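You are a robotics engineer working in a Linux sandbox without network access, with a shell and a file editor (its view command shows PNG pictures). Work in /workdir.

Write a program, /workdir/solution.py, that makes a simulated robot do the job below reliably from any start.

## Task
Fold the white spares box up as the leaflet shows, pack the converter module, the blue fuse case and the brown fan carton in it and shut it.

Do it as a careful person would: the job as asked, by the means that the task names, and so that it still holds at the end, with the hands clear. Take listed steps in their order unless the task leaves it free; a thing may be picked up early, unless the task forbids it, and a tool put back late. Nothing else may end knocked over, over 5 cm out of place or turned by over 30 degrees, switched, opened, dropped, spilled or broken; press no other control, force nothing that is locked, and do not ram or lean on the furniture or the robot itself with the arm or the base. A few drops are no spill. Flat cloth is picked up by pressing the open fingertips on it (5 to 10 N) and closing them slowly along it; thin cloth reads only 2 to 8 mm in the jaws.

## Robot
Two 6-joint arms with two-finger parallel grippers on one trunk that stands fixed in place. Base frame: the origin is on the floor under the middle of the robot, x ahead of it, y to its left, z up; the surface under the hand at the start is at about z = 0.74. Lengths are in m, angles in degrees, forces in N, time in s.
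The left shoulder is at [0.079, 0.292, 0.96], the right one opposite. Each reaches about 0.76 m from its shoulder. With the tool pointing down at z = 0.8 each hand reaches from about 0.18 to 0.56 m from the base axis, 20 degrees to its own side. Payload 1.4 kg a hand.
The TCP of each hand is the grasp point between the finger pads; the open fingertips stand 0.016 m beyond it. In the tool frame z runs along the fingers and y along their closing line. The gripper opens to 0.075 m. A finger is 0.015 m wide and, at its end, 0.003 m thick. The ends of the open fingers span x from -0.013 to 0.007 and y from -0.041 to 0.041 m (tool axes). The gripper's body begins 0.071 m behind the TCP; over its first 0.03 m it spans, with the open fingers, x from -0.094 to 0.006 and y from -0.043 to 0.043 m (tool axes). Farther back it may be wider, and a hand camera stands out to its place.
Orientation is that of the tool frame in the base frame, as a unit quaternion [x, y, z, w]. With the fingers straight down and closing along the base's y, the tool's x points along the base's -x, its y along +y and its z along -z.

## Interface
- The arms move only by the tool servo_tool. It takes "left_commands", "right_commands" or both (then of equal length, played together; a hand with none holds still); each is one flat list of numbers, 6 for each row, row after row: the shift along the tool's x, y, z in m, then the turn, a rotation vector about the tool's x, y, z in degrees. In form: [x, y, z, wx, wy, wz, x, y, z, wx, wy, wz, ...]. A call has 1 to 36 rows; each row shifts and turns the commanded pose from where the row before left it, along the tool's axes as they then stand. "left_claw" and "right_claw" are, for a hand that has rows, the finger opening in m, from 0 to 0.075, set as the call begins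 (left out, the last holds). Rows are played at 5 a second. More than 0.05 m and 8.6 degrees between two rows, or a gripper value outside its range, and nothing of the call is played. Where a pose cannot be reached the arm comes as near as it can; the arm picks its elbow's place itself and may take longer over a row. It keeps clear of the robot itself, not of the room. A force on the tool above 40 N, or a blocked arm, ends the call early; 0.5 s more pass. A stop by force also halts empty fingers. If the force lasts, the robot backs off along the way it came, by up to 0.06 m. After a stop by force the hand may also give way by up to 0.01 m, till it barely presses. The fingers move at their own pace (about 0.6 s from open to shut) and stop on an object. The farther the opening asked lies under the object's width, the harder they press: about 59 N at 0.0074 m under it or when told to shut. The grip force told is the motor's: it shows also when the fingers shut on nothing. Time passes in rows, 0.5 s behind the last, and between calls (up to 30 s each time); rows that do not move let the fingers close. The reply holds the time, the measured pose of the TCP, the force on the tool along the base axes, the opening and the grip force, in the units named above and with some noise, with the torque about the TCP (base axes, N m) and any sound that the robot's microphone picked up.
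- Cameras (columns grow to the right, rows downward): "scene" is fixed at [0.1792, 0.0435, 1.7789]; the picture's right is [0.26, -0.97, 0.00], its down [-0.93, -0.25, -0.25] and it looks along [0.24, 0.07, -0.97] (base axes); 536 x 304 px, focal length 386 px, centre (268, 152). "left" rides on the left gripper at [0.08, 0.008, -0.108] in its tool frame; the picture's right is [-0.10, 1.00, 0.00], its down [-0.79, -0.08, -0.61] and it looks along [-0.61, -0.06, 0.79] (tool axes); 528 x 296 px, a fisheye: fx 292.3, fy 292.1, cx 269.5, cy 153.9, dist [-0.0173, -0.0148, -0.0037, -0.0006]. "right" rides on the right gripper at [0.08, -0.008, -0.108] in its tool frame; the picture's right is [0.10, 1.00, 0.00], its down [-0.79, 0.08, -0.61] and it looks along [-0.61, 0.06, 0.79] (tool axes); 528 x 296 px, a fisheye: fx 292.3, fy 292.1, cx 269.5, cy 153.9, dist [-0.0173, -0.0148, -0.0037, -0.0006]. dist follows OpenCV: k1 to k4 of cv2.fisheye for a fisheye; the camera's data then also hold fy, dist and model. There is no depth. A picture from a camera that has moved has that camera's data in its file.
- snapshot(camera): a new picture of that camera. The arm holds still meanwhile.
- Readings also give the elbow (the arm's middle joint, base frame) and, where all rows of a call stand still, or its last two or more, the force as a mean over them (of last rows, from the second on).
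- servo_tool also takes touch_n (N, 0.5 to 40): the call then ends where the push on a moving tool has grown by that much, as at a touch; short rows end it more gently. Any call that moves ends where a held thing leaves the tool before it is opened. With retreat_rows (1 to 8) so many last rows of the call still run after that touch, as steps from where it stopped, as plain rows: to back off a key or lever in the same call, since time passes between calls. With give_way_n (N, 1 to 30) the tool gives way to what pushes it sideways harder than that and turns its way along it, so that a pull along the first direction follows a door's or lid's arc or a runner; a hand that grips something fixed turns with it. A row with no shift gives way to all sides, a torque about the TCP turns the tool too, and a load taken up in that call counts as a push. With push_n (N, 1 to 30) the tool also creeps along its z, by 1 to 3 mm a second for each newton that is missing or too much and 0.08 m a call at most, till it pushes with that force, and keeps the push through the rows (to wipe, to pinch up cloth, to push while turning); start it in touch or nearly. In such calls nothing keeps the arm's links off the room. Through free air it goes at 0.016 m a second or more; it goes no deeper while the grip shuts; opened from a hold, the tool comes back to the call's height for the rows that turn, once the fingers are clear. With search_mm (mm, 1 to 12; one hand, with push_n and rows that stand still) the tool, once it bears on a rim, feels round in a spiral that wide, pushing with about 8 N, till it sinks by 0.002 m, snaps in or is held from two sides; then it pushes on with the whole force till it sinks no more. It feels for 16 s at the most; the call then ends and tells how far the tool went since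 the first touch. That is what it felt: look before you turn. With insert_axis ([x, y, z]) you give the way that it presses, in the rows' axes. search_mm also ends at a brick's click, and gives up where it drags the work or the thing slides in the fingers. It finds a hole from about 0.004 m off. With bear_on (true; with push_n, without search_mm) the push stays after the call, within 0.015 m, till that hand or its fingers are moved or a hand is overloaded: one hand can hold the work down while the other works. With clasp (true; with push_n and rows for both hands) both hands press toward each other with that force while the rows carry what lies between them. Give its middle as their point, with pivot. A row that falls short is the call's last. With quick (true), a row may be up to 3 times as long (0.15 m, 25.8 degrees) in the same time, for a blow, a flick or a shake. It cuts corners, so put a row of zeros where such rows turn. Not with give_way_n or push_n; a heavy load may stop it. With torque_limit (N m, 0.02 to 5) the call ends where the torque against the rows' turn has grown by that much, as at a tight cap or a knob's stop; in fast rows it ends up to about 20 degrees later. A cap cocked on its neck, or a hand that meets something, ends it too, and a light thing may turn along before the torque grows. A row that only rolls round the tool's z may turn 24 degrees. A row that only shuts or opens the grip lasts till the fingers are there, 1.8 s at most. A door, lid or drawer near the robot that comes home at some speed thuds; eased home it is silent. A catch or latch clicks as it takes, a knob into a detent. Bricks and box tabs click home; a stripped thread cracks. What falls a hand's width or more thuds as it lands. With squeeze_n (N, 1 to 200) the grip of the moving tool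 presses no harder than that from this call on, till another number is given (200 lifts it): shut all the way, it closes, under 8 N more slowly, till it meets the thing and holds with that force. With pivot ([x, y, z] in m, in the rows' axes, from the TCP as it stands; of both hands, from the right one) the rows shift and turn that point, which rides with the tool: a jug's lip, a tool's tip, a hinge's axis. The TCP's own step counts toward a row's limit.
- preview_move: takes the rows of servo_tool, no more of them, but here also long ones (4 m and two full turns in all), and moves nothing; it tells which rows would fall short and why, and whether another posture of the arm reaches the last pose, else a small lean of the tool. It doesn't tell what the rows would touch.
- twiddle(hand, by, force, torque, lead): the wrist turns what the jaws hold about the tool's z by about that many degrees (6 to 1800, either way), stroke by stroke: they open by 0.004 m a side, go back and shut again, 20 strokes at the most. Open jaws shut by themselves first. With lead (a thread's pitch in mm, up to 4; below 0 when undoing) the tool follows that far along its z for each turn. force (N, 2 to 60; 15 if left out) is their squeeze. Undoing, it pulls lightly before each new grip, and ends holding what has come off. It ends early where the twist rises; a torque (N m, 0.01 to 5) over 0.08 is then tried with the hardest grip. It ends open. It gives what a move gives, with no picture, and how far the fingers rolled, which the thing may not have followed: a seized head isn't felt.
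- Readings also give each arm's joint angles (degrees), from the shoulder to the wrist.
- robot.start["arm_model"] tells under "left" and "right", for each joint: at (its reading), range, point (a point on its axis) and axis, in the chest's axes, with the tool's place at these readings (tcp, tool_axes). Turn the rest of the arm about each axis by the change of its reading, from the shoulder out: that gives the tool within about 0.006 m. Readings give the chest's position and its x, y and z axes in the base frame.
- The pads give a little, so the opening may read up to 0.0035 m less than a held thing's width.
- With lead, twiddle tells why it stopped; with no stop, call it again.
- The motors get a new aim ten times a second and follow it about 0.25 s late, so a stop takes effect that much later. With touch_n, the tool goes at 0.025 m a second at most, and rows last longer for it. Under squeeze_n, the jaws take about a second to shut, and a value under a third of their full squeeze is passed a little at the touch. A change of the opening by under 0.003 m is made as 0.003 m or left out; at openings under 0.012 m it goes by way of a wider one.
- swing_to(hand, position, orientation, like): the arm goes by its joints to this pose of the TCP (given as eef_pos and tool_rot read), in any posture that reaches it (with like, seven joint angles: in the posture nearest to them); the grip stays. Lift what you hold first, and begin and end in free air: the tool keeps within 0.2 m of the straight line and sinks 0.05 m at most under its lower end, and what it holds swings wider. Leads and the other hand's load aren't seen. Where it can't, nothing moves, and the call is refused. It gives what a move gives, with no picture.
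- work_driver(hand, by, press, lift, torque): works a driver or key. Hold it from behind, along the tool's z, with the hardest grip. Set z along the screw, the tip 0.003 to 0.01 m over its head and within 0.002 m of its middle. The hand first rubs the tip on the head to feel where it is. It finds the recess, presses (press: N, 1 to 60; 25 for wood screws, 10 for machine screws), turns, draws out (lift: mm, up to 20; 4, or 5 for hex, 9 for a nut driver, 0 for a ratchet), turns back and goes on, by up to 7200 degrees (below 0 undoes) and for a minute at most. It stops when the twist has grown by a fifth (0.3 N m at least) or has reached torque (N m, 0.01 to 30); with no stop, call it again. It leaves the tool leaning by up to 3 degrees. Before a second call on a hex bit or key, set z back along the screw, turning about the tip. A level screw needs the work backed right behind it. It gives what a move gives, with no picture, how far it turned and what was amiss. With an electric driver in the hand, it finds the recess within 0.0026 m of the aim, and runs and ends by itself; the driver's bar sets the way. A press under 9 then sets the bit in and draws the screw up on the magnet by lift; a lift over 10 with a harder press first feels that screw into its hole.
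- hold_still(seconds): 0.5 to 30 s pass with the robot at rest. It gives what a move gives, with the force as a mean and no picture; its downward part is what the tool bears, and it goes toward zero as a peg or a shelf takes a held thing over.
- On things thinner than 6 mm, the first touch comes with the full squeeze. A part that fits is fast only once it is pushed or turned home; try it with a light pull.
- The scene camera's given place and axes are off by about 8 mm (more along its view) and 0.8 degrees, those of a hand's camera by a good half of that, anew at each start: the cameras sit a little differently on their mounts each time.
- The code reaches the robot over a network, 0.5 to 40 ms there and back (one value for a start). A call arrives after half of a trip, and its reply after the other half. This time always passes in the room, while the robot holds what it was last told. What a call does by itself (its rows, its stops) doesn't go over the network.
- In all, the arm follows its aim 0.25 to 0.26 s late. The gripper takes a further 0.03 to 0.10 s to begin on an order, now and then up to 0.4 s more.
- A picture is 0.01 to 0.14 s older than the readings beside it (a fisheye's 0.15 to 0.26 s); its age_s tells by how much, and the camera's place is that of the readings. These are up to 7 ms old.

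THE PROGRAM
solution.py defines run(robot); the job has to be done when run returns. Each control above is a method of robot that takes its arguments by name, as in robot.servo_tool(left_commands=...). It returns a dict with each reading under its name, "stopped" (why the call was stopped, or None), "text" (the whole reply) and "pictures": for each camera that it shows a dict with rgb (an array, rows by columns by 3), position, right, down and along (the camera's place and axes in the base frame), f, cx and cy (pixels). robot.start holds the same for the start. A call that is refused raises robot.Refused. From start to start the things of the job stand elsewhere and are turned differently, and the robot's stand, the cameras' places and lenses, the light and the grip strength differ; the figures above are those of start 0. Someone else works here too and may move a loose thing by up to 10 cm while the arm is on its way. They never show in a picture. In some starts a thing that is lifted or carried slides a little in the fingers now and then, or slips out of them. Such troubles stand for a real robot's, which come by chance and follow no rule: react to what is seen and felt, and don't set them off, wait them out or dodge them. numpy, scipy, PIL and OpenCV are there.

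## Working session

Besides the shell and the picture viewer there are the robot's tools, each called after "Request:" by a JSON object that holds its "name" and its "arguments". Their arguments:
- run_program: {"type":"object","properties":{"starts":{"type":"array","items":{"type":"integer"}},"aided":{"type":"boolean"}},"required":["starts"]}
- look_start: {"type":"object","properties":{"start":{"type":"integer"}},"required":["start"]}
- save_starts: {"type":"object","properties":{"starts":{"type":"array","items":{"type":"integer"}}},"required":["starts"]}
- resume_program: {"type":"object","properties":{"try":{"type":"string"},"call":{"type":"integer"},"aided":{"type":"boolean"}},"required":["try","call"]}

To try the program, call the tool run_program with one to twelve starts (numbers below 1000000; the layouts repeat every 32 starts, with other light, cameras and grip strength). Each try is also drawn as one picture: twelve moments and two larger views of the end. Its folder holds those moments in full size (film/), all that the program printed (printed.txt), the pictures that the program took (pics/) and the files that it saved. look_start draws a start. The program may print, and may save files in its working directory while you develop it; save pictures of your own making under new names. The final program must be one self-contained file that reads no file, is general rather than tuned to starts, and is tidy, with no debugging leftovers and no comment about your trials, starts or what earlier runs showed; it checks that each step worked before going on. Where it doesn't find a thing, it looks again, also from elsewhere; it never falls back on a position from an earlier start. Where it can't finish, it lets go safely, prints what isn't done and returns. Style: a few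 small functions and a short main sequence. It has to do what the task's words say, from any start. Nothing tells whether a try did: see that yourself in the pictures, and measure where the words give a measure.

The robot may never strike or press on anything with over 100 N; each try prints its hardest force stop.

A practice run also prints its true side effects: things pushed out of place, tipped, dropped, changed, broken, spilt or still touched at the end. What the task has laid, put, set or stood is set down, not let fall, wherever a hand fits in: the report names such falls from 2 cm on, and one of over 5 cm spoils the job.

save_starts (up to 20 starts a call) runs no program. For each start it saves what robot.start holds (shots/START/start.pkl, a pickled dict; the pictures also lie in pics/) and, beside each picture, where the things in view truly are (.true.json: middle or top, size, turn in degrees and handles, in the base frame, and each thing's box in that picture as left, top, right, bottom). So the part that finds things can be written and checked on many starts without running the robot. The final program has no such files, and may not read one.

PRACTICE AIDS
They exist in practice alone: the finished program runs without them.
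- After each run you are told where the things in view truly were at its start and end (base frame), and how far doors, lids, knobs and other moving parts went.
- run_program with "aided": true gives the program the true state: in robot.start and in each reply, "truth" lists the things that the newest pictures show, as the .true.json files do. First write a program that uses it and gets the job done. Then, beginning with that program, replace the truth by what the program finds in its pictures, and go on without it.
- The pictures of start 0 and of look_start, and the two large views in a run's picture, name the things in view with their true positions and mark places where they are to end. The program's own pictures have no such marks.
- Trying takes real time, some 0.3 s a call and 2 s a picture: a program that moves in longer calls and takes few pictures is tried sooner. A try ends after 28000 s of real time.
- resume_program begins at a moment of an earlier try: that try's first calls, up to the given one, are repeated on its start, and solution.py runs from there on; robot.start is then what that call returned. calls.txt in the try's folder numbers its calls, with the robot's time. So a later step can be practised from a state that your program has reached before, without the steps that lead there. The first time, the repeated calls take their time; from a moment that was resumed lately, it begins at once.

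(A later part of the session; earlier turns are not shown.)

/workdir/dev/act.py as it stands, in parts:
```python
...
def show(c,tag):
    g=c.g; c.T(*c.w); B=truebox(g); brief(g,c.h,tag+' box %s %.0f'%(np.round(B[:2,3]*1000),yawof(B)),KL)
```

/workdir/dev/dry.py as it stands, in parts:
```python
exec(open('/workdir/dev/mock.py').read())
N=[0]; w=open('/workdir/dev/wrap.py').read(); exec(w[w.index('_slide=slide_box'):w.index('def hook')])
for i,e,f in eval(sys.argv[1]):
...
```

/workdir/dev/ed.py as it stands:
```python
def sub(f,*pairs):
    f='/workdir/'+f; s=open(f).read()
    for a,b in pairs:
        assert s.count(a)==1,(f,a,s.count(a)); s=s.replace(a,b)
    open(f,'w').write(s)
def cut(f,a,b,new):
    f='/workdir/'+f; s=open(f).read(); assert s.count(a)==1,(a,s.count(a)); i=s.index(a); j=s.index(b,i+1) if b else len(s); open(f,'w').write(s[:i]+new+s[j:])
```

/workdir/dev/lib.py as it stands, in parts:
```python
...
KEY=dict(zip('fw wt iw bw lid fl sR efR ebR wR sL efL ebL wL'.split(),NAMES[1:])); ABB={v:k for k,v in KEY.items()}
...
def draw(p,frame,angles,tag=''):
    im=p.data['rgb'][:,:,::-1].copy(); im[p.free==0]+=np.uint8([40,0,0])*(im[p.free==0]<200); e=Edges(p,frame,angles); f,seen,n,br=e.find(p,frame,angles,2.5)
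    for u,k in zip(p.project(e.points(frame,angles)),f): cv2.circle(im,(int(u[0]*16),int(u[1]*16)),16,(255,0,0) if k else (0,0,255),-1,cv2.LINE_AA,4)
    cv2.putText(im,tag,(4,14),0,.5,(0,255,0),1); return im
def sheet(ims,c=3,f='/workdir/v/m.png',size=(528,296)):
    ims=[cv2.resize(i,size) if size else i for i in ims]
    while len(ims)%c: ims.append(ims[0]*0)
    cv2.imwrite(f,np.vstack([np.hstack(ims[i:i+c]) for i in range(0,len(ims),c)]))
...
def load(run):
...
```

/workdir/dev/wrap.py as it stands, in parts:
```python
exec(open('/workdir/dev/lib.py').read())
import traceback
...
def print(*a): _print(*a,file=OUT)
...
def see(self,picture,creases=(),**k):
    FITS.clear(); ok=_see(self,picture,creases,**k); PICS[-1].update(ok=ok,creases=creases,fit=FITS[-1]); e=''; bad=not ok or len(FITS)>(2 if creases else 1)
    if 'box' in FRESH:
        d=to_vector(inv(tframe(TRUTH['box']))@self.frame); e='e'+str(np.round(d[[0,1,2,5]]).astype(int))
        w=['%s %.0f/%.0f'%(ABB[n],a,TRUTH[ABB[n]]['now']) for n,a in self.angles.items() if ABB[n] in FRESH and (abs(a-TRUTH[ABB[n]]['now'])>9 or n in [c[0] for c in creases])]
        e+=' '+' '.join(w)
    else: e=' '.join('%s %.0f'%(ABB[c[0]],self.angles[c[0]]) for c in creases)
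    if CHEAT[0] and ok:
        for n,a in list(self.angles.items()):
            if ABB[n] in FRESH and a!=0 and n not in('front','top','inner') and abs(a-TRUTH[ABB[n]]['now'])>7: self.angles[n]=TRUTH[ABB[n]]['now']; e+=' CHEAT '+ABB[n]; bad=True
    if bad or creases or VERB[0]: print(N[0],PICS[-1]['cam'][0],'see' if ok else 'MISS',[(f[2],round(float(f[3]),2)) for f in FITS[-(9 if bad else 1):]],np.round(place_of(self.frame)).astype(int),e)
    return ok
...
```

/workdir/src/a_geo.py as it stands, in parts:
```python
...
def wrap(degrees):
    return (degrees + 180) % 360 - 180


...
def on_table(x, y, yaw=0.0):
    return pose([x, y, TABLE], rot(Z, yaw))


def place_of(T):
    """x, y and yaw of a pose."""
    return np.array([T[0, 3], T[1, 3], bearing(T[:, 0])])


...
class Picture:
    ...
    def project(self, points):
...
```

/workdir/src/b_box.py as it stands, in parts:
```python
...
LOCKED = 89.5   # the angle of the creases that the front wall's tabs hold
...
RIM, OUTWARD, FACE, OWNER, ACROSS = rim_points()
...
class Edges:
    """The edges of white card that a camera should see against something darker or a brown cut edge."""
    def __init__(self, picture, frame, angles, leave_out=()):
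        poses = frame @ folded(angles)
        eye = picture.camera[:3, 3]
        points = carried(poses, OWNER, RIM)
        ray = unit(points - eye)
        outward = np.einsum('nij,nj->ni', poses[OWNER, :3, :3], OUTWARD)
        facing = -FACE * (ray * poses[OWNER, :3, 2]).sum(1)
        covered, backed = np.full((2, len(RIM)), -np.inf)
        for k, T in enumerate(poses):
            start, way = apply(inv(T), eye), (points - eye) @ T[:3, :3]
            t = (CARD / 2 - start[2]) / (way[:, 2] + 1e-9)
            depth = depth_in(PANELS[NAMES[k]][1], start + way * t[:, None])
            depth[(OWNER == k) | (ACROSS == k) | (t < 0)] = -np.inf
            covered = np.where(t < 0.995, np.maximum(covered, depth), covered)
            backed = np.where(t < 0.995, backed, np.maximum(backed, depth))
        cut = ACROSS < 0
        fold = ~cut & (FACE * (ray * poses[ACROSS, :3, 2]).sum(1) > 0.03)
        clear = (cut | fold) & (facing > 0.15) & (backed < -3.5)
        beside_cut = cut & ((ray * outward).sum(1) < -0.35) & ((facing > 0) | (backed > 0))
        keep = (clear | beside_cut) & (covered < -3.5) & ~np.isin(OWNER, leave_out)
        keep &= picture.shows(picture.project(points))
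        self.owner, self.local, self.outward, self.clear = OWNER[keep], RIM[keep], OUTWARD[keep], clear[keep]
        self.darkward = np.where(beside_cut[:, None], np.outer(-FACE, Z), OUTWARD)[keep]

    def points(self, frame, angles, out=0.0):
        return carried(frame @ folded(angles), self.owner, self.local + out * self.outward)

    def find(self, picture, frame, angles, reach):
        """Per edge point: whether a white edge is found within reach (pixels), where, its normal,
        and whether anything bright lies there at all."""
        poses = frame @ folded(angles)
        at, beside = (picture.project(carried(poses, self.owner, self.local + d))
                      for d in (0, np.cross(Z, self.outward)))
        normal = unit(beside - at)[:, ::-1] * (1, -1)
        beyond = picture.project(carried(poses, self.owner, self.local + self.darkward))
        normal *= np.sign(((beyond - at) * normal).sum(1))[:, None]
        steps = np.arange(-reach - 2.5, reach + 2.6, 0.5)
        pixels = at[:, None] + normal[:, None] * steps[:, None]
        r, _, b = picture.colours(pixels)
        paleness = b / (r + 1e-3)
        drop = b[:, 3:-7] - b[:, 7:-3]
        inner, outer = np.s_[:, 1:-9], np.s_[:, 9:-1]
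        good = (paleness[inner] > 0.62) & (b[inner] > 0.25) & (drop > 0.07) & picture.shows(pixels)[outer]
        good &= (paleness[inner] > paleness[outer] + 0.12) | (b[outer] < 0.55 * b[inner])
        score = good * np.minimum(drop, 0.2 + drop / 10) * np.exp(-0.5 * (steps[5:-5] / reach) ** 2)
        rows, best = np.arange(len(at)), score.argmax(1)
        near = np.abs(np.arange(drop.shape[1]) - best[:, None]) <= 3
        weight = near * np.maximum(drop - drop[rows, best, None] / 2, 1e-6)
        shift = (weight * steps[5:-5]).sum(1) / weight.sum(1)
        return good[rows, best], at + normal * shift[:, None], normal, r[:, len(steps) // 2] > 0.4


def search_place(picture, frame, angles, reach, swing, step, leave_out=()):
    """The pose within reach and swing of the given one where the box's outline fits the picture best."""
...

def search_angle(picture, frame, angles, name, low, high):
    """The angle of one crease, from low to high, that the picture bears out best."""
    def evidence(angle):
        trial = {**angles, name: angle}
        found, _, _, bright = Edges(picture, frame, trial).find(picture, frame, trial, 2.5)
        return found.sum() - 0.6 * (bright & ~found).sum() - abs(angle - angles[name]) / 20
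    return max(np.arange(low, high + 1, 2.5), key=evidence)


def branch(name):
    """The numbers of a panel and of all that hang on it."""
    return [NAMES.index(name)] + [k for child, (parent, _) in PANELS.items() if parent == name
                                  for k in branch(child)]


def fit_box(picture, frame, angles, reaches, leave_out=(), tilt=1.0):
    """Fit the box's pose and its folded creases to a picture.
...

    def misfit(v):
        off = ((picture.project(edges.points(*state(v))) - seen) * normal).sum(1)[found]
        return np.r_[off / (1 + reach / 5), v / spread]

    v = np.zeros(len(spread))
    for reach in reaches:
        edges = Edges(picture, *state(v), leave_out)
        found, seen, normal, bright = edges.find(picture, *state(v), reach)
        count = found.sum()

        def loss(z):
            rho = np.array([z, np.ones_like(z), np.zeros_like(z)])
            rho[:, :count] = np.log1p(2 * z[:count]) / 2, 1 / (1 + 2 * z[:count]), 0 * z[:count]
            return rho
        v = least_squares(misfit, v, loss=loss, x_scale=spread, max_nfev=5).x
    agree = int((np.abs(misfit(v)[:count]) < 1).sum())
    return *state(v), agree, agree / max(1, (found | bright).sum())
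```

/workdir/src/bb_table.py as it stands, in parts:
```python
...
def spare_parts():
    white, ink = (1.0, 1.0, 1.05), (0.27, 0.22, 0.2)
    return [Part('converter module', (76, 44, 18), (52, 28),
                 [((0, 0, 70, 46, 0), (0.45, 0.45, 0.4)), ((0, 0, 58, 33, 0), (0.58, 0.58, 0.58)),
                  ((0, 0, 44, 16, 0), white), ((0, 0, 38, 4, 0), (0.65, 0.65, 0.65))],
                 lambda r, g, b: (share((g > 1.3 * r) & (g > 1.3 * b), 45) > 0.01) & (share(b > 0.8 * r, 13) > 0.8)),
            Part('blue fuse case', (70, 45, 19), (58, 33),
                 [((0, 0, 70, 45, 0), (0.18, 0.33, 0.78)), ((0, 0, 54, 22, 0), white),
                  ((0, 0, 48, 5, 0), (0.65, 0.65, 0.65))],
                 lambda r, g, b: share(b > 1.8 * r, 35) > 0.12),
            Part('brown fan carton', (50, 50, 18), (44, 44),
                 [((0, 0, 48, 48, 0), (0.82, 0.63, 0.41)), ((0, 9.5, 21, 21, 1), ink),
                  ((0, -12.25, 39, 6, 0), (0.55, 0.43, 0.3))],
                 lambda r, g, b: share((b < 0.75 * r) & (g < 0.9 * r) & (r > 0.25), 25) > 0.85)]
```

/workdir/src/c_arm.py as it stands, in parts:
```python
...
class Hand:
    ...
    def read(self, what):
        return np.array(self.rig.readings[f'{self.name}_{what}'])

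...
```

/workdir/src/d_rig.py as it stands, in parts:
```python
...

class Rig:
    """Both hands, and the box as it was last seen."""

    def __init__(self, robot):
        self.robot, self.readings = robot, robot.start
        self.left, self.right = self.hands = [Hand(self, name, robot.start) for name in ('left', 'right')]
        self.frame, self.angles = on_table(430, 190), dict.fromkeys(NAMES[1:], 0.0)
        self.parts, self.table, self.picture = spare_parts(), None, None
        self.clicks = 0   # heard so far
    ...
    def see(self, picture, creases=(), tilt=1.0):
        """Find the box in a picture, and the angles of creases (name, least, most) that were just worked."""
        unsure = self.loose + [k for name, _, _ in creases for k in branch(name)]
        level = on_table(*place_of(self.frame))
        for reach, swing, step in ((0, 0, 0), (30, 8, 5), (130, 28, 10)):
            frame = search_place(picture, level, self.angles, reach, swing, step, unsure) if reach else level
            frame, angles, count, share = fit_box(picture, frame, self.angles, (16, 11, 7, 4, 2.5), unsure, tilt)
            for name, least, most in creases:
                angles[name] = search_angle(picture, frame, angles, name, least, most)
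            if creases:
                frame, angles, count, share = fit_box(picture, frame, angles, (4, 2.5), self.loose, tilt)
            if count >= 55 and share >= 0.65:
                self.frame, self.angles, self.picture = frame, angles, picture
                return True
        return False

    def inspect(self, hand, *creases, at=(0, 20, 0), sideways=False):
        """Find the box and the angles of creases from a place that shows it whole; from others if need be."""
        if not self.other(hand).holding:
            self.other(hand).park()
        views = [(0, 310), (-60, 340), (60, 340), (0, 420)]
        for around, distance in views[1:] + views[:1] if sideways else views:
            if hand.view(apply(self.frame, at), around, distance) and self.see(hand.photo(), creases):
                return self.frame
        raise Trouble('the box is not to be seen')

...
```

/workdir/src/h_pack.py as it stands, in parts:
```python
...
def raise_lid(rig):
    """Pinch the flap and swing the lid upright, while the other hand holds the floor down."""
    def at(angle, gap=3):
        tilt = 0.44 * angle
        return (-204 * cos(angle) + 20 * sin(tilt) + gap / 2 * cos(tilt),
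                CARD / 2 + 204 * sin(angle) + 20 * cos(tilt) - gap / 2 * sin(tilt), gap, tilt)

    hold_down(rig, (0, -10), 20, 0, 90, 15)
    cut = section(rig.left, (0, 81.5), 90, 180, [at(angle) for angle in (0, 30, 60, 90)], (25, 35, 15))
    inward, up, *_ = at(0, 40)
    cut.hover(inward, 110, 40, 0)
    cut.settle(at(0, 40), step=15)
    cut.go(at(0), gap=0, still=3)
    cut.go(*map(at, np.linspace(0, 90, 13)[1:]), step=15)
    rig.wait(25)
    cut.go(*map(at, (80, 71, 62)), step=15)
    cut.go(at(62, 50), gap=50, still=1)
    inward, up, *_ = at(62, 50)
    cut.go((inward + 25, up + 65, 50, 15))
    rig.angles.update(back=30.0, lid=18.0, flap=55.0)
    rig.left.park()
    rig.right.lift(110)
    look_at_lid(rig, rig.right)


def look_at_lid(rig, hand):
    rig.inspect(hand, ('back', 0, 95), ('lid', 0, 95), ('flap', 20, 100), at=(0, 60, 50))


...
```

View /workdir/runs/090_start18/film.png

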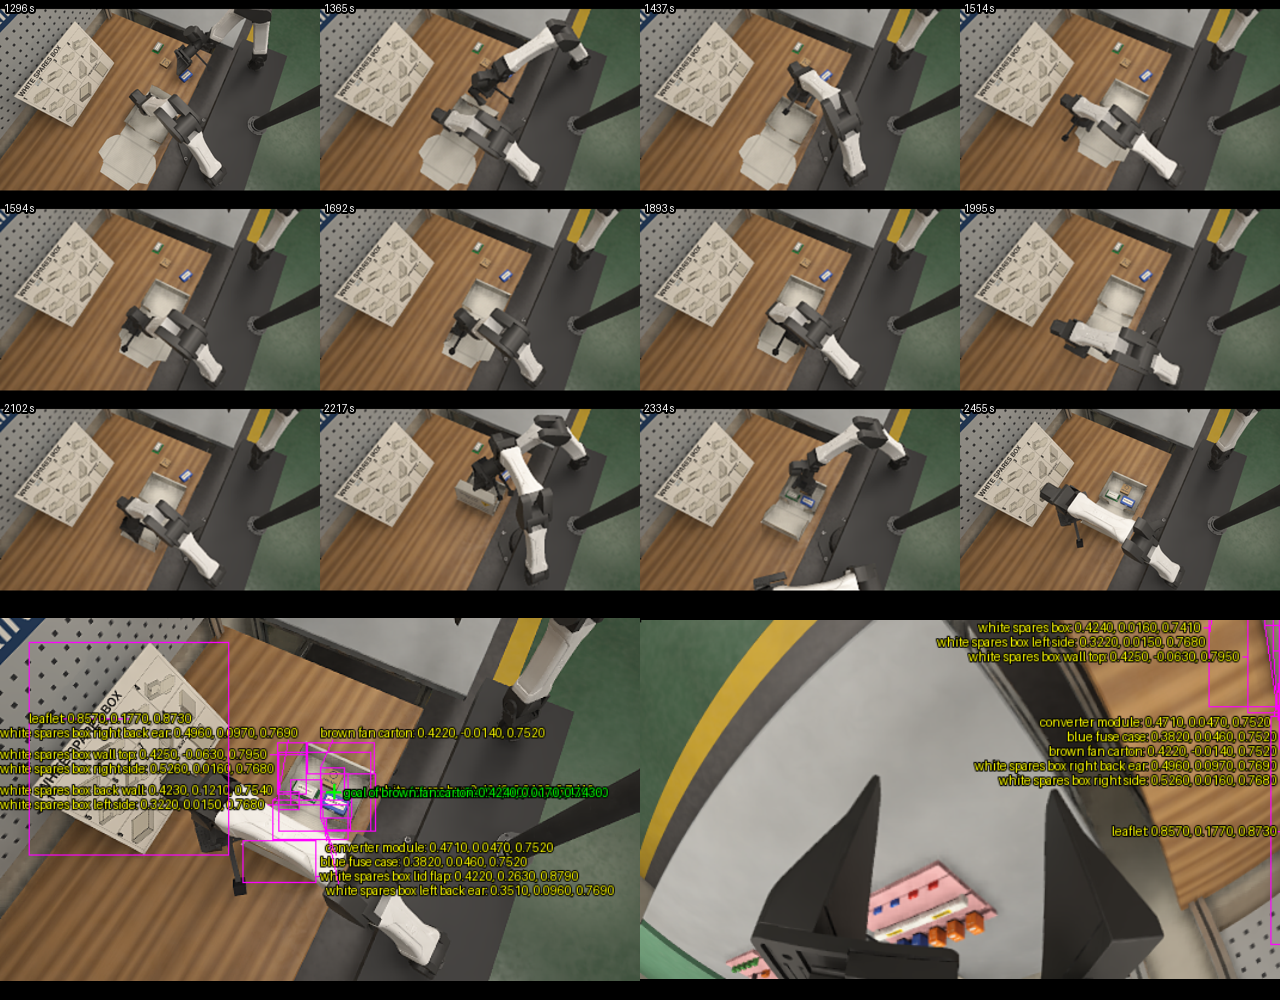

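```bash
cd /workdir; cat > /tmp/a.py <<'E'
exec(open('/workdir/dev/lib.py').read())
L=load('090'); P={p['n']:p for p in L['pics']}
print([(p['n'],p['cam'][0]) for p in L['pics'] if p['n']>1028])
ims=[]
for n in (797,846,848,1026,1028,1051):
    p=P[n]; f=p['fit']; ims.append(draw(p['pic'],f[0],f[1],str(n)))
ns=[p['n'] for p in L['pics'] if p['n']>1051]
for n in ns[14:20]:
    im=P[n]['data']['rgb'][:,:,::-1].copy(); cv2.putText(im,str(n),(4,14),0,.5,(0,255,0),1); ims.append(im)
sheet(ims)
E
python3 /tmp/a.py
```

```text
[(1032, 'r'), (1039, 'l'), (1051, 'r'), (1053, 'r'), (1055, 'r'), (1063, 'r'), (1075, 'r'), (1076, 'r'), (1078, 'r'), (1080, 'r'), (1089, 'r'), (1097, 'r'), (1098, 'r'), (1100, 'r'), (1102, 'r'), (1110, 'r'), (1122, 'r'), (1124, 'r'), (1126, 'r'), (1128, 'r'), (1130, 'r'), (1132, 'r'), (1135, 'l'), (1138, 'r'), (1140, 'r'), (1142, 'r'), (1144, 'r'), (1146, 'r'), (1148, 'r'), (1151, 'l'), (1154, 'r'), (1156, 'r'), (1158, 'r'), (1160, 'r'), (1162, 'r'), (1164, 'r'), (1167, 'l')]
```

View /workdir/v/m.png

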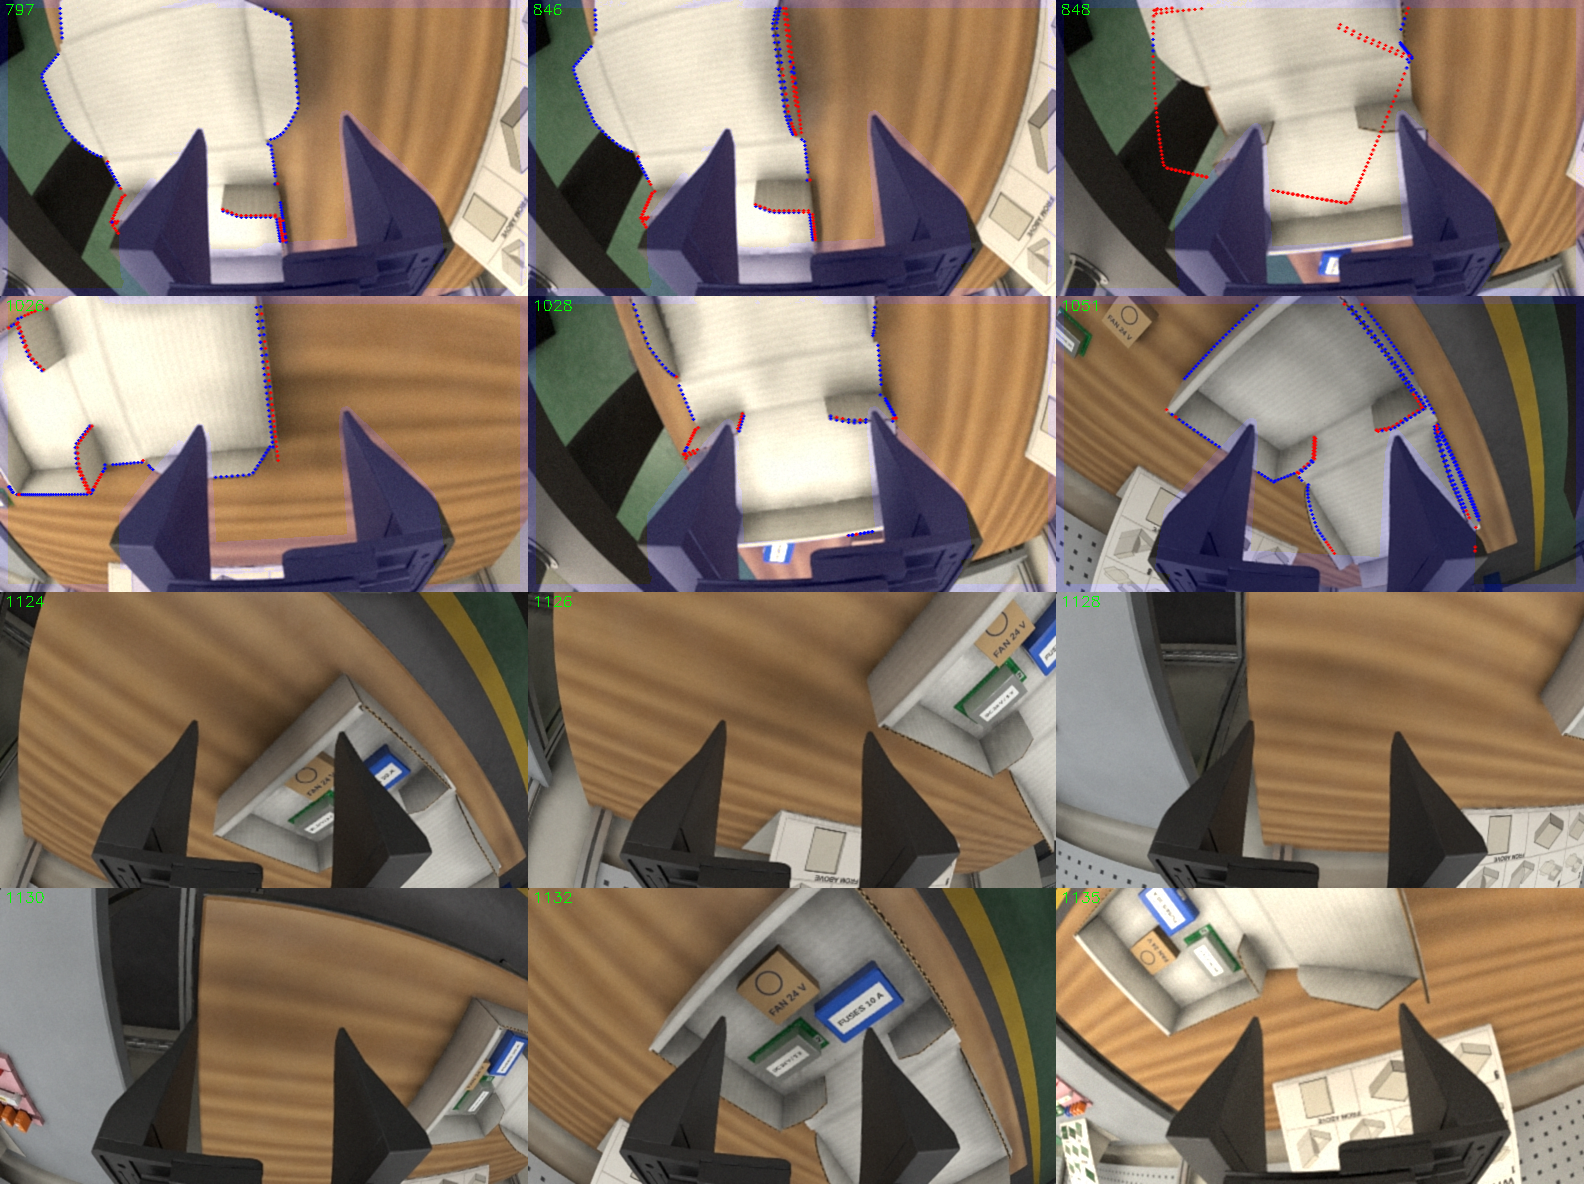

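```bash
cd /workdir; cat dev/t_see.py; cat dev/t_p.py; ls runs | tail -22
```

```text
"""t_see.py run [n...]: repeat the looks with creases, prior = truth but for the creases"""
exec(open('/workdir/dev/lib.py').read())
ns=[int(x) for x in sys.argv[2:]]; ims=[]
for run in sys.argv[1].split(','):
  L=load(run); known={}; out=[]
  for p in L['pics']:
    for k,t in p['truth'].items():
        if k in KEY and 'now' in t: known[KEY[k]]=t['now']
    if 'fit' not in p or not (p['n'] in ns if ns else p['creases']): continue
    rig=Rig.__new__(Rig); rig.frame=p['frame']; rig.angles={n:(known.get(n,a) if a!=0 else 0) for n,a in p['angles'].items()}
    for c in p['creases']: rig.angles[c[0]]=p['angles'][c[0]]
    fits=[]; _f=globals().setdefault('_fit',fit_box)
    def fit_box(*a,**k): r=_f(*a,**k); fits.append(r); return r
    t0=time.time(); ok=rig.see(p['pic'],p['creases'])
    out.append('%d %s(%d %.2f) '%(p['n'],'' if ok else 'MISS',fits[-1][2],fits[-1][3])+' '.join('%s %.0f/%.0f'%(ABB[c[0]],rig.angles[c[0]],known.get(c[0],-1)) for c in p['creases']))
    if ns: ims.append(draw(p['pic'],*fits[-1][:2],str(p['n'])))
  print(run,' | '.join(out),'t %.2f'%(time.time()-t0))
if ims: sheet(ims,2 if len(ims)<5 else 3,size=(792,444) if len(ims)<5 else (528,296))
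exec(open('/workdir/dev/lib.py').read())
L=load(sys.argv[1]); name=sys.argv[2]; ims=[]; part=[p for p in spare_parts() if name in p.name][0]
for p in L['pics']:
    t=p['truth'].get(part.name)
    if t and p['cam']=='right':
        c=np.array(t['centre'])*1000; u=p['pic'].project(c+[0,0,9]).astype(int)
        if not p['pic'].shows(u[None].astype(float))[0]: continue
        part.pose=None; ok=part.find(p['pic'],np.r_[c[:2],TABLE],30)
        im=cv2.copyMakeBorder(p['data']['rgb'][:,:,::-1],60,60,60,60,0)[u[1]:u[1]+120,u[0]:u[0]+120].copy(); im=cv2.resize(im,(180,180))
        cv2.putText(im,'%d %d'%(p['n'],ok),(2,14),0,.5,(0,255,0),1); ims.append(im)
sheet(ims[:12],6,size=None)
079_start28
079_start6
080_start0
080_start18
080_start22
080_start6
081_start18
081_start22
081_start6
082_start0
083_start0
083_start18
083_start28
083_start6
083_start7
084_start18
085_start18
086_start18
087_start18
088_start18
089_start18
090_start18
```

```bash
cd /workdir; cat > /tmp/a.py <<'E'
exec(open('/workdir/dev/lib.py').read())
L=load('090'); P={p['n']:p for p in L['pics']}
ims=[]
for n,nm,a,box in ((846,'wing+',97,(180,0,380,260)),(1026,'flap',90,(180,0,380,260)),(797,'wing+',37,(150,60,350,296))):
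    p=P[n]; f=p['fit']; pic=p['pic']
    for ang in (None,{**f[1],nm:a}):
        x0,y0,x1,y1=box; S=3
        im=cv2.resize(pic.data['rgb'][y0:y1,x0:x1,::-1],None,fx=S,fy=S,interpolation=cv2.INTER_CUBIC)
        if ang:
            fr,ang,c,s=fit_box(pic,f[0],ang,(4,2.5),[]); print(n,c,s,{k:round(v) for k,v in ang.items()},{k:t['now'] for k,t in p['truth'].items() if 'now' in t})
            e=Edges(pic,fr,ang); fo,seen,nn,br=e.find(pic,fr,ang,2.5)
            for u,k in zip(pic.project(e.points(fr,ang)),fo): cv2.circle(im,(int((u[0]-x0+.5)*S),int((u[1]-y0+.5)*S)),1,(255,0,0) if k else (0,0,255),-1)
        ims.append(im[100:700,100:500])
sheet(ims,6,size=(266,400))
sheet(ims,3,size=(400,600))
E
python3 /tmp/a.py
```

```text
846 121 0.555045871559633 {'front': 90, 'top': 90, 'inner': 90, 'back': 0, 'lid': 0, 'flap': 0, 'side+': 90, 'front ear+': 90, 'back ear+': 83, 'wing+': 97, 'side-': 90, 'front ear-': 90, 'back ear-': 81, 'wing-': 0} {'ebL': 82.9, 'fl': 0.4, 'wt': 85.3, 'efR': 89.6, 'wR': 96.8, 'sR': 88.9, 'wL': 0.3, 'sL': 88.9, 'ebR': 83.5, 'bw': -0.0, 'lid': 0.0}
1026 124 0.5933014354066986 {'front': 90, 'top': 90, 'inner': 90, 'back': 0, 'lid': 0, 'flap': 88, 'side+': 90, 'front ear+': 90, 'back ear+': 80, 'wing+': 93, 'side-': 90, 'front ear-': 90, 'back ear-': 81, 'wing-': 95} {'ebL': 82.2, 'fl': 90.5, 'wt': 85.2, 'wR': 92.9, 'sL': 88.9, 'wL': 95.8, 'sR': 88.9, 'iw': 94.0, 'ebR': 82.7, 'bw': -0.0, 'lid': 0.0}
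797 125 0.7102272727272727 {'front': 90, 'top': 90, 'inner': 90, 'back': 0, 'lid': 0, 'flap': 0, 'side+': 90, 'front ear+': 90, 'back ear+': 84, 'wing+': 38, 'side-': 90, 'front ear-': 90, 'back ear-': 80, 'wing-': 0} {'ebL': 83.0, 'fl': 0.3, 'wt': 85.3, 'efR': 89.6, 'wR': 36.9, 'sR': 88.9, 'wL': 0.3, 'sL': 88.9, 'ebR': 83.6, 'bw': -0.0, 'lid': 0.0}
```

View /workdir/v/m.png

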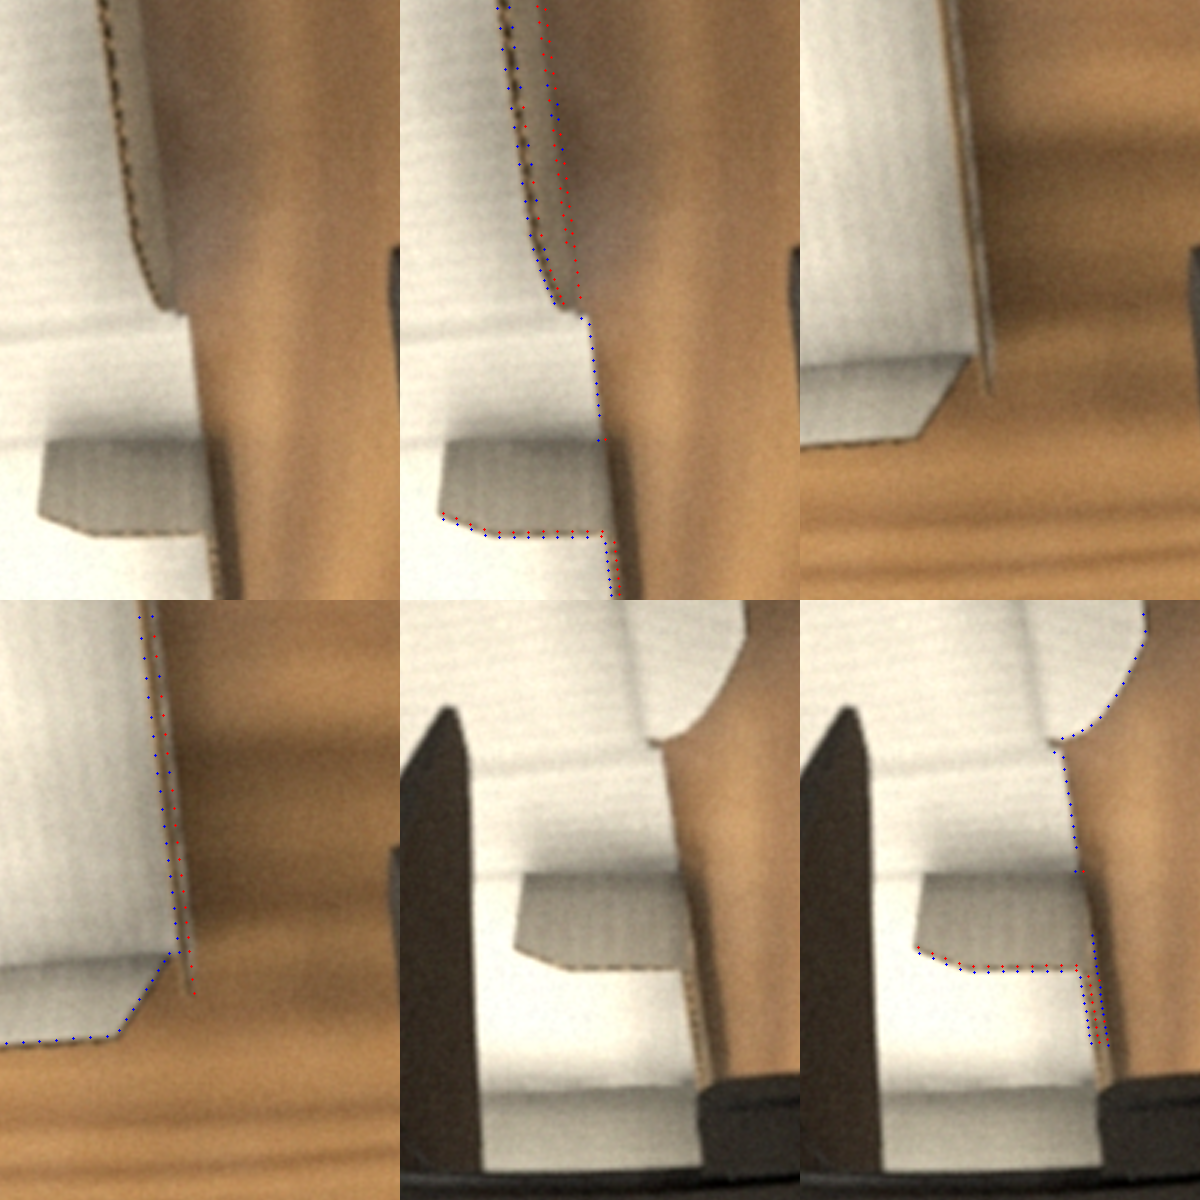

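```bash
cd /workdir; python3 - <<'E'
exec(open('dev/ed.py').read())
sub('src/b_box.py',
("""        self.darkward = np.where(beside_cut[:, None], np.outer(-FACE, Z), OUTWARD)[keep]
""","""        self.darkward = np.where(beside_cut[:, None], np.outer(-FACE, Z), OUTWARD)[keep]
        self.lit = (FACE * poses[OWNER, 2, 2] > 0.4)[keep]
"""),
("""        and whether anything bright lies there at all.\"\"\"""","""        and whether one is bound to show there: the face is lit and nothing dark is in the way.\"\"\""""),
("normal, r[:, len(steps) // 2] > 0.4","normal, self.lit & (r[:, len(steps) // 2] > 0.4)"),
("found, _, _, bright = Edges","found, _, _, due = Edges"),("0.6 * (bright & ~found)","0.6 * (due & ~found)"),
("found, seen, normal, bright = edges.find","found, seen, normal, due = edges.find"),("(found | bright).sum()","(found | due).sum()"))
sub('src/bb_table.py',("(r > 0.25), 25) > 0.85","(r > 0.25), 17) > 0.8"))
E
cat > dev/t_fa.py <<'E'
"""t_fa.py runs every: shares of right and of wrong fits, from shifted priors"""
exec(open('/workdir/dev/lib.py').read())
rng=np.random.default_rng(0); good=[]; bad=[]; k=0
for run in sys.argv[1].split(','):
  L=load(run); known={}
  for p in L['pics']:
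    for kk,t in p['truth'].items():
        if kk in KEY and 'now' in t: known[KEY[kk]]=t['now']
    if 'fit' not in p or 'box' not in p['truth']: continue
    k+=1
    if k%int(sys.argv[2]): continue
    ang={n:(a if a in(0,LOCKED) else known.get(n,a)) for n,a in p['angles'].items()}
    loose=branch('front') if 3<known.get('front',0)<88 else branch('front ear+')+branch('front ear-') if ang['front']==LOCKED else []
    f0,a0,c,s=fit_box(p['pic'],on_table(*place_of(p['fit'][0] if p['ok'] else p['frame'])),ang,(16,11,7,4,2.5),loose); good.append((c,s,run,p['n']))
    for r in (12,20,35,60):
        th=rng.uniform(0,360); pr=on_table(*place_of(f0)+[r*cos(th),r*sin(th),rng.normal()*r/8])
        f,a,c,s=fit_box(p['pic'],pr,ang,(16,11,7,4,2.5),loose); d=np.linalg.norm((f-f0)[:2,3])
        if d>4: bad.append((c,s,run,p['n'],round(d)))
g=np.array([x[:2] for x in good]); b=np.array([x[:2] for x in bad])
print(len(g),len(b)); np.set_printoptions(precision=2)
print('good share',np.percentile(g[:,1],(0,2,5,10,50)),'count',np.percentile(g[:,0],(0,2,5,10,50)))
print('worst good',[(x[0],round(float(x[1]),2),*x[2:]) for x in sorted(good,key=lambda x:x[1])[:8]])
print('best bad',[(x[0],round(float(x[1]),2),*x[2:]) for x in sorted([x for x in bad if x[0]>=55],key=lambda x:-x[1])[:14]])
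E
(python3 dev/t_fa.py 090,083_start18,083_start6 2 > /tmp/o1 2>&1 &) ; time python3 dev/t_fa.py 083_start0,083_start28,083_start7 2; sleep 5; cat /tmp/o1
```

```text
164 255
good share [0.04 0.81 0.87 0.9  0.98] count [  1.    22.42  79.75  88.3  152.5 ]
worst good [(3, 0.04, '083_start0', 453), (12, 0.15, '083_start28', 560), (120, 0.73, '083_start7', 270), (158, 0.81, '083_start0', 99), (133, 0.82, '083_start0', 272), (85, 0.82, '083_start28', 1212), (99, 0.82, '083_start0', 1088), (35, 0.83, '083_start28', 737)]
best bad [(66, 1.0, '083_start0', 413, 7), (61, 0.95, '083_start28', 535, 18), (93, 0.91, '083_start0', 673, 7), (70, 0.91, '083_start7', 598, 19), (97, 0.86, '083_start7', 443, 5), (83, 0.86, '083_start0', 457, 38), (178, 0.84, '083_start7', 478, 9), (209, 0.83, '083_start7', 419, 11), (80, 0.82, '083_start0', 457, 19), (76, 0.81, '083_start28', 306, 17), (72, 0.78, '083_start0', 205, 19), (150, 0.78, '083_start28', 596, 11), (68, 0.77, '083_start7', 204, 20), (83, 0.77, '083_start0', 205, 16)]
126 205
good share [0.59 0.79 0.85 0.88 0.97] count [  1.   63.   72.   81.5 124.5]
worst good [(85, 0.59, '083_start18', 159), (87, 0.6, '083_start18', 163), (112, 0.77, '083_start18', 144), (125, 0.82, '083_start18', 254), (121, 0.84, '083_start18', 113), (122, 0.84, '083_start18', 128), (130, 0.85, '083_start6', 68), (136, 0.85, '083_start18', 16)]
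best bad [(88, 0.95, '090', 1063, 8), (97, 0.92, '090', 818, 9), (96, 0.91, '090', 818, 9), (82, 0.9, '083_start6', 442, 22), (97, 0.87, '083_start18', 839, 11), (58, 0.85, '090', 606, 34), (98, 0.84, '090', 818, 13), (120, 0.83, '090', 1089, 8), (67, 0.83, '083_start18', 463, 15), (118, 0.82, '090', 729, 13), (232, 0.79, '083_start18', 399, 14), (128, 0.79, '083_start18', 271, 5), (118, 0.79, '090', 709, 15), (158, 0.77, '083_start6', 486, 8)]
real	1m55.128s
user	1m53.779s
sys	0m0.775s
```

```bash
cd /workdir; python3 - <<'E'
exec(open('dev/ed.py').read())
cut('src/d_rig.py',"        level = on_table(*place_of(self.frame))\n","    def inspect(",
'''        level = on_table(*place_of(self.frame))
        fits = [fit_box(picture, level, self.angles, REACHES, unsure, tilt)]
        for reach, swing, step in ((30, 8, 5), (130, 28, 10)):
            frame = search_place(picture, level, self.angles, reach, swing, step, unsure)
            fits.append(fit_box(picture, frame, self.angles, REACHES, unsure, tilt))
            frame, angles, count, share = max(fits, key=lambda fit: fit[2] * fit[3])
            if count >= 70 and share >= 0.9:
                break
        for name, least, most in creases:
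            angles[name] = search_angle(picture, frame, angles, name, least, most)
        if creases:
            frame, angles, count, share = fit_box(picture, frame, angles, REACHES[-2:], self.loose, tilt)
        if count < 55 or share < 0.76:
            return False
        self.frame, self.angles, self.picture = frame, angles, picture
        return True

''')
sub('src/d_rig.py',("class Rig:","REACHES = (16, 11, 7, 4, 2.5)   # how far edges are sought in the rounds of a fit, in pixels\n\n\nclass Rig:"))
sub('dev/wrap.py',("bad=not ok or len(FITS)>(2 if creases else 1)","bad=not ok"),("FITS[-(9 if bad else 1):]","FITS[-(4 if bad else 1):]"),
("PICS[-1].update(ok=ok,creases=creases,fit=FITS[-1])","PICS[-1].update(ok=ok,creases=creases,loose=self.loose,fit=(self.frame,dict(self.angles)) if ok else FITS[-1])"))
E
cat > dev/t_fb.py <<'E'
"""t_fb.py runs every: Rig.see from shifted priors"""
exec(open('/workdir/dev/lib.py').read())
rng=np.random.default_rng(0); res=[]; k=0; t0=time.time()
for run in sys.argv[1].split(','):
  L=load(run); known={}
  for p in L['pics']:
    for kk,t in p['truth'].items():
        if kk in KEY and 'now' in t: known[KEY[kk]]=t['now']
    if 'fit' not in p or 'box' not in p['truth']: continue
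    k+=1
    if k%int(sys.argv[2]) and not p['creases']: continue
    ang={n:(a if a in(0,LOCKED) else known.get(n,a)) for n,a in p['angles'].items()}
    loose=branch('front') if 3<known.get('front',0)<88 else branch('front ear+')+branch('front ear-') if ang['front']==LOCKED else []
    a0={**ang,**{c[0]:known.get(c[0],0) for c in p['creases']}}
    f0,a0,c,s=fit_box(p['pic'],on_table(*place_of(p['fit'][0] if p['ok'] else p['frame'])),a0,REACHES,loose)
    if s<.76 or c<55: continue
    for c in p['creases']: ang[c[0]]=p['angles'][c[0]]
    r=rng.choice([3,12,20,35,90]); th=rng.uniform(0,360); rig=Rig.__new__(Rig); rig.loose=loose; rig.angles=ang
    rig.frame=on_table(*place_of(f0)+[r*cos(th),r*sin(th),rng.normal()*r/8])
    ok=rig.see(p['pic'],p['creases']); d=np.linalg.norm((rig.frame-f0)[:2,3]); e=[(ABB[c[0]],round(rig.angles[c[0]]),round(known.get(c[0],0))) for c in p['creases']]
    res.append(1)
    if not ok or d>4 or any(abs(x[1]-x[2])>5 for x in e): print(run,p['n'],'r',r,'MISS' if not ok else 'd %.0f'%d,*e)
print(len(res),'t',time.time()-t0)
E
(python3 dev/t_fb.py 090,083_start18,083_start6 3 > /tmp/o1 2>&1 &) ; python3 dev/t_fb.py 083_start0,083_start28,083_start7 3; sleep 5; cat /tmp/o1; python3 dev/t_p.py 090 carton
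```

```text
083_start0 81 r 12 d 0 ('sR', 0, 11)
083_start0 116 r 3 d 0 ('sR', 17, 29)
083_start0 134 r 20 d 0 ('sR', 17, 32)
083_start0 155 r 35 d 0 ('sR', 20, 34)
083_start0 176 r 12 d 0 ('sR', 16, 37)
083_start0 203 r 90 d 0 ('sR', 59, 74)
083_start0 231 r 35 d 0 ('sR', 74, 82)
083_start0 540 r 90 MISS ('iw', 0, 9)
083_start0 707 r 20 d 0 ('wR', 9, 15)
083_start0 723 r 90 d 0 ('wR', 17, 23)
083_start0 776 r 90 d 0 ('wR', 73, 40)
083_start0 978 r 90 MISS ('fl', 0, 20)
083_start0 995 r 20 d 0 ('fl', 24, 31)
083_start0 1015 r 90 d 52 ('fl', 67, 74)
083_start0 1064 r 3 d 0 ('bw', 23, 24) ('lid', 18, 0) ('fl', 55, 90)
083_start28 102 r 90 d 0 ('sR', 0, 10)
083_start28 117 r 3 d 0 ('sR', 0, 23)
083_start28 134 r 90 d 0 ('sR', 0, 26)
083_start28 151 r 90 d 0 ('sR', 0, 32)
083_start28 166 r 20 d 0 ('sR', 0, 74)
083_start28 185 r 35 d 0 ('sR', 0, 74)
083_start28 204 r 12 d 0 ('sR', 0, 74)
083_start28 223 r 35 d 0 ('sR', 2, 74)
083_start28 271 r 90 MISS
083_start28 296 r 3 d 0 ('sR', 72, 80)
083_start28 331 r 20 d 0 ('sR', 75, 81)
083_start28 375 r 3 d 0 ('sR', 70, 82)
083_start28 502 r 20 MISS ('sL', 72, 82)
083_start28 791 r 90 d 0 ('wR', 0, 17)
083_start28 806 r 12 d 0 ('wR', 11, 28)
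083_start28 841 r 20 d 0 ('wR', 35, 74)
083_start28 1091 r 12 d 0 ('fl', 23, 29)
083_start28 1108 r 20 d 1 ('fl', 28, 37)
083_start28 1175 r 3 d 2 ('bw', 23, 35) ('lid', 17, 0) ('fl', 55, 90)
083_start7 123 r 20 d 0 ('sR', 0, 12)
083_start7 139 r 90 d 0 ('sR', 0, 16)
083_start7 155 r 20 d 0 ('sR', 13, 27)
083_start7 175 r 35 d 0 ('sR', 15, 34)
083_start7 193 r 20 d 0 ('sR', 36, 73)
083_start7 227 r 3 d 0 ('sR', 73, 85)
173 t 105.67801880836487
090 1028 r 20 d 0 ('fl', 71, 90)
090 1051 r 35 d 0 ('bw', 24, 28) ('lid', 16, 8) ('fl', 40, 90)
083_start18 111 r 90 d 0 ('sR', 0, 11)
083_start18 126 r 90 d 0 ('sR', 0, 25)
083_start18 142 r 20 d 0 ('sR', 0, 36)
083_start18 157 r 90 d 0 ('sR', 0, 74)
083_start18 179 r 90 d 0 ('sR', 22, 74)
083_start18 203 r 90 d 0 ('sR', 74, 82)
083_start18 456 r 90 MISS
083_start18 676 r 90 d 0 ('wR', 10, 17)
083_start18 696 r 35 d 0 ('wR', 22, 28)
083_start18 761 r 90 d 0 ('wR', 36, 73)
083_start18 1015 r 3 d 0 ('fl', 26, 32)
083_start18 1087 r 90 d 2 ('bw', 27, 35) ('lid', 10, 0) ('fl', 55, 89)
083_start6 129 r 35 d 0 ('sR', 5, 13)
083_start6 170 r 20 d 0 ('sR', 22, 28)
083_start6 227 r 3 d 0 ('sR', 30, 36)
083_start6 255 r 20 d 0 ('sR', 60, 73)
083_start6 379 r 20 d 2 ('sL', 85, 73)
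083_start6 514 r 90 MISS
083_start6 545 r 12 d 0 ('iw', 10, 2)
083_start6 564 r 3 d 0 ('iw', 14, 4)
135 t 81.03927230834961
```

View /workdir/v/m.png

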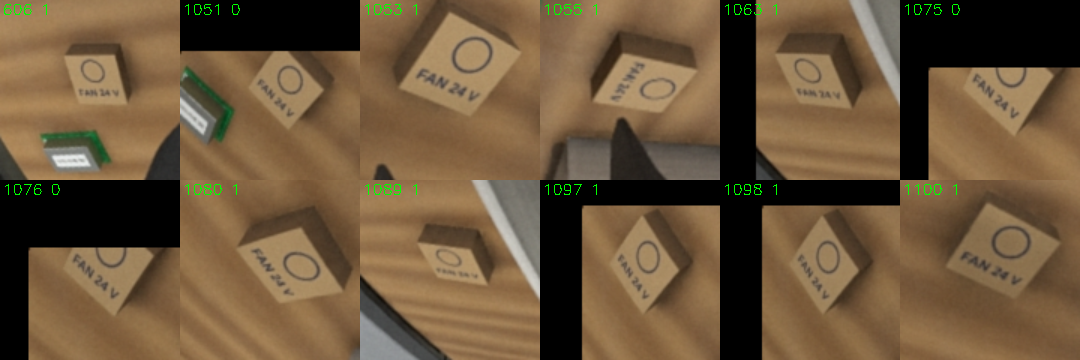

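```bash
cd /workdir; python3 - <<'E'
exec(open('dev/ed.py').read())
cut('src/b_box.py',"def search_angle(","def branch(",
'''def search_angle(picture, frame, angles, name, low, high):
    """The angle of one crease, from low to high, that the picture bears out best; None if its panel doesn't show."""
    def evidence(angle):
        trial = {**angles, name: angle}
        edges = Edges(picture, frame, trial)
        found, _, _, due = edges.find(picture, frame, trial, 2.5)
        own = np.isin(edges.owner, branch(name))
        return found.sum() - 0.6 * (due & ~found).sum() - abs(angle - angles[name]) / 20, found[own].sum(), angle
    _, count, angle = max(map(evidence, np.arange(low, high + 1, 2.5)))
    return angle if count >= 9 else None


''')
sub('src/d_rig.py',("""            angles[name] = search_angle(picture, frame, angles, name, least, most)
""","""            angles[name] = search_angle(picture, frame, angles, name, least, most)
            if angles[name] is None:
                return False
"""))
sub('src/h_pack.py',("('lid', 0, 95), ('flap', 20, 100), at","('lid', 0, 95), at"),("flap=55.0)","flap=62.0)"))
E
sed -i 's/ims\[:12\]/ims[-12:]/' dev/t_p.py; python3 dev/t_p.py 090 carton;  python3 dev/t_fb.py 090,083_start28 300
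```

```text
090 848 r 90 MISS ('wR', 74, 97)
090 850 r 3 MISS ('wR', 74, 97)
090 1028 r 20 MISS ('fl', 71, 90)
090 1051 r 12 MISS ('bw', 30, 28) ('lid', 18, 8) ('fl', 55, 90)
083_start28 102 r 90 MISS ('sR', 0, 10)
083_start28 117 r 20 MISS ('sR', 0, 23)
083_start28 134 r 35 MISS ('sR', 0, 26)
083_start28 151 r 20 MISS ('sR', 0, 32)
083_start28 166 r 3 MISS ('sR', 0, 74)
083_start28 185 r 20 MISS ('sR', 0, 74)
083_start28 204 r 20 MISS ('sR', 0, 74)
083_start28 223 r 90 MISS ('sR', 0, 74)
083_start28 296 r 20 MISS ('sR', 73, 80)
083_start28 331 r 35 MISS ('sR', 74, 81)
083_start28 375 r 12 MISS ('sR', 71, 82)
083_start28 502 r 90 MISS ('sL', 72, 82)
083_start28 791 r 90 d 0 ('wR', 0, 17)
083_start28 806 r 90 d 0 ('wR', 11, 28)
083_start28 841 r 12 d 0 ('wR', 35, 74)
083_start28 1022 r 90 MISS ('wL', 74, 93)
083_start28 1072 r 90 MISS ('fl', 0, 20)
083_start28 1091 r 35 d 0 ('fl', 23, 29)
083_start28 1108 r 3 d 1 ('fl', 28, 37)
083_start28 1126 r 90 MISS ('fl', 36, 70)
083_start28 1175 r 90 MISS ('bw', 30, 35) ('lid', 18, 0) ('fl', 55, 90)
60 t 42.455153703689575
```

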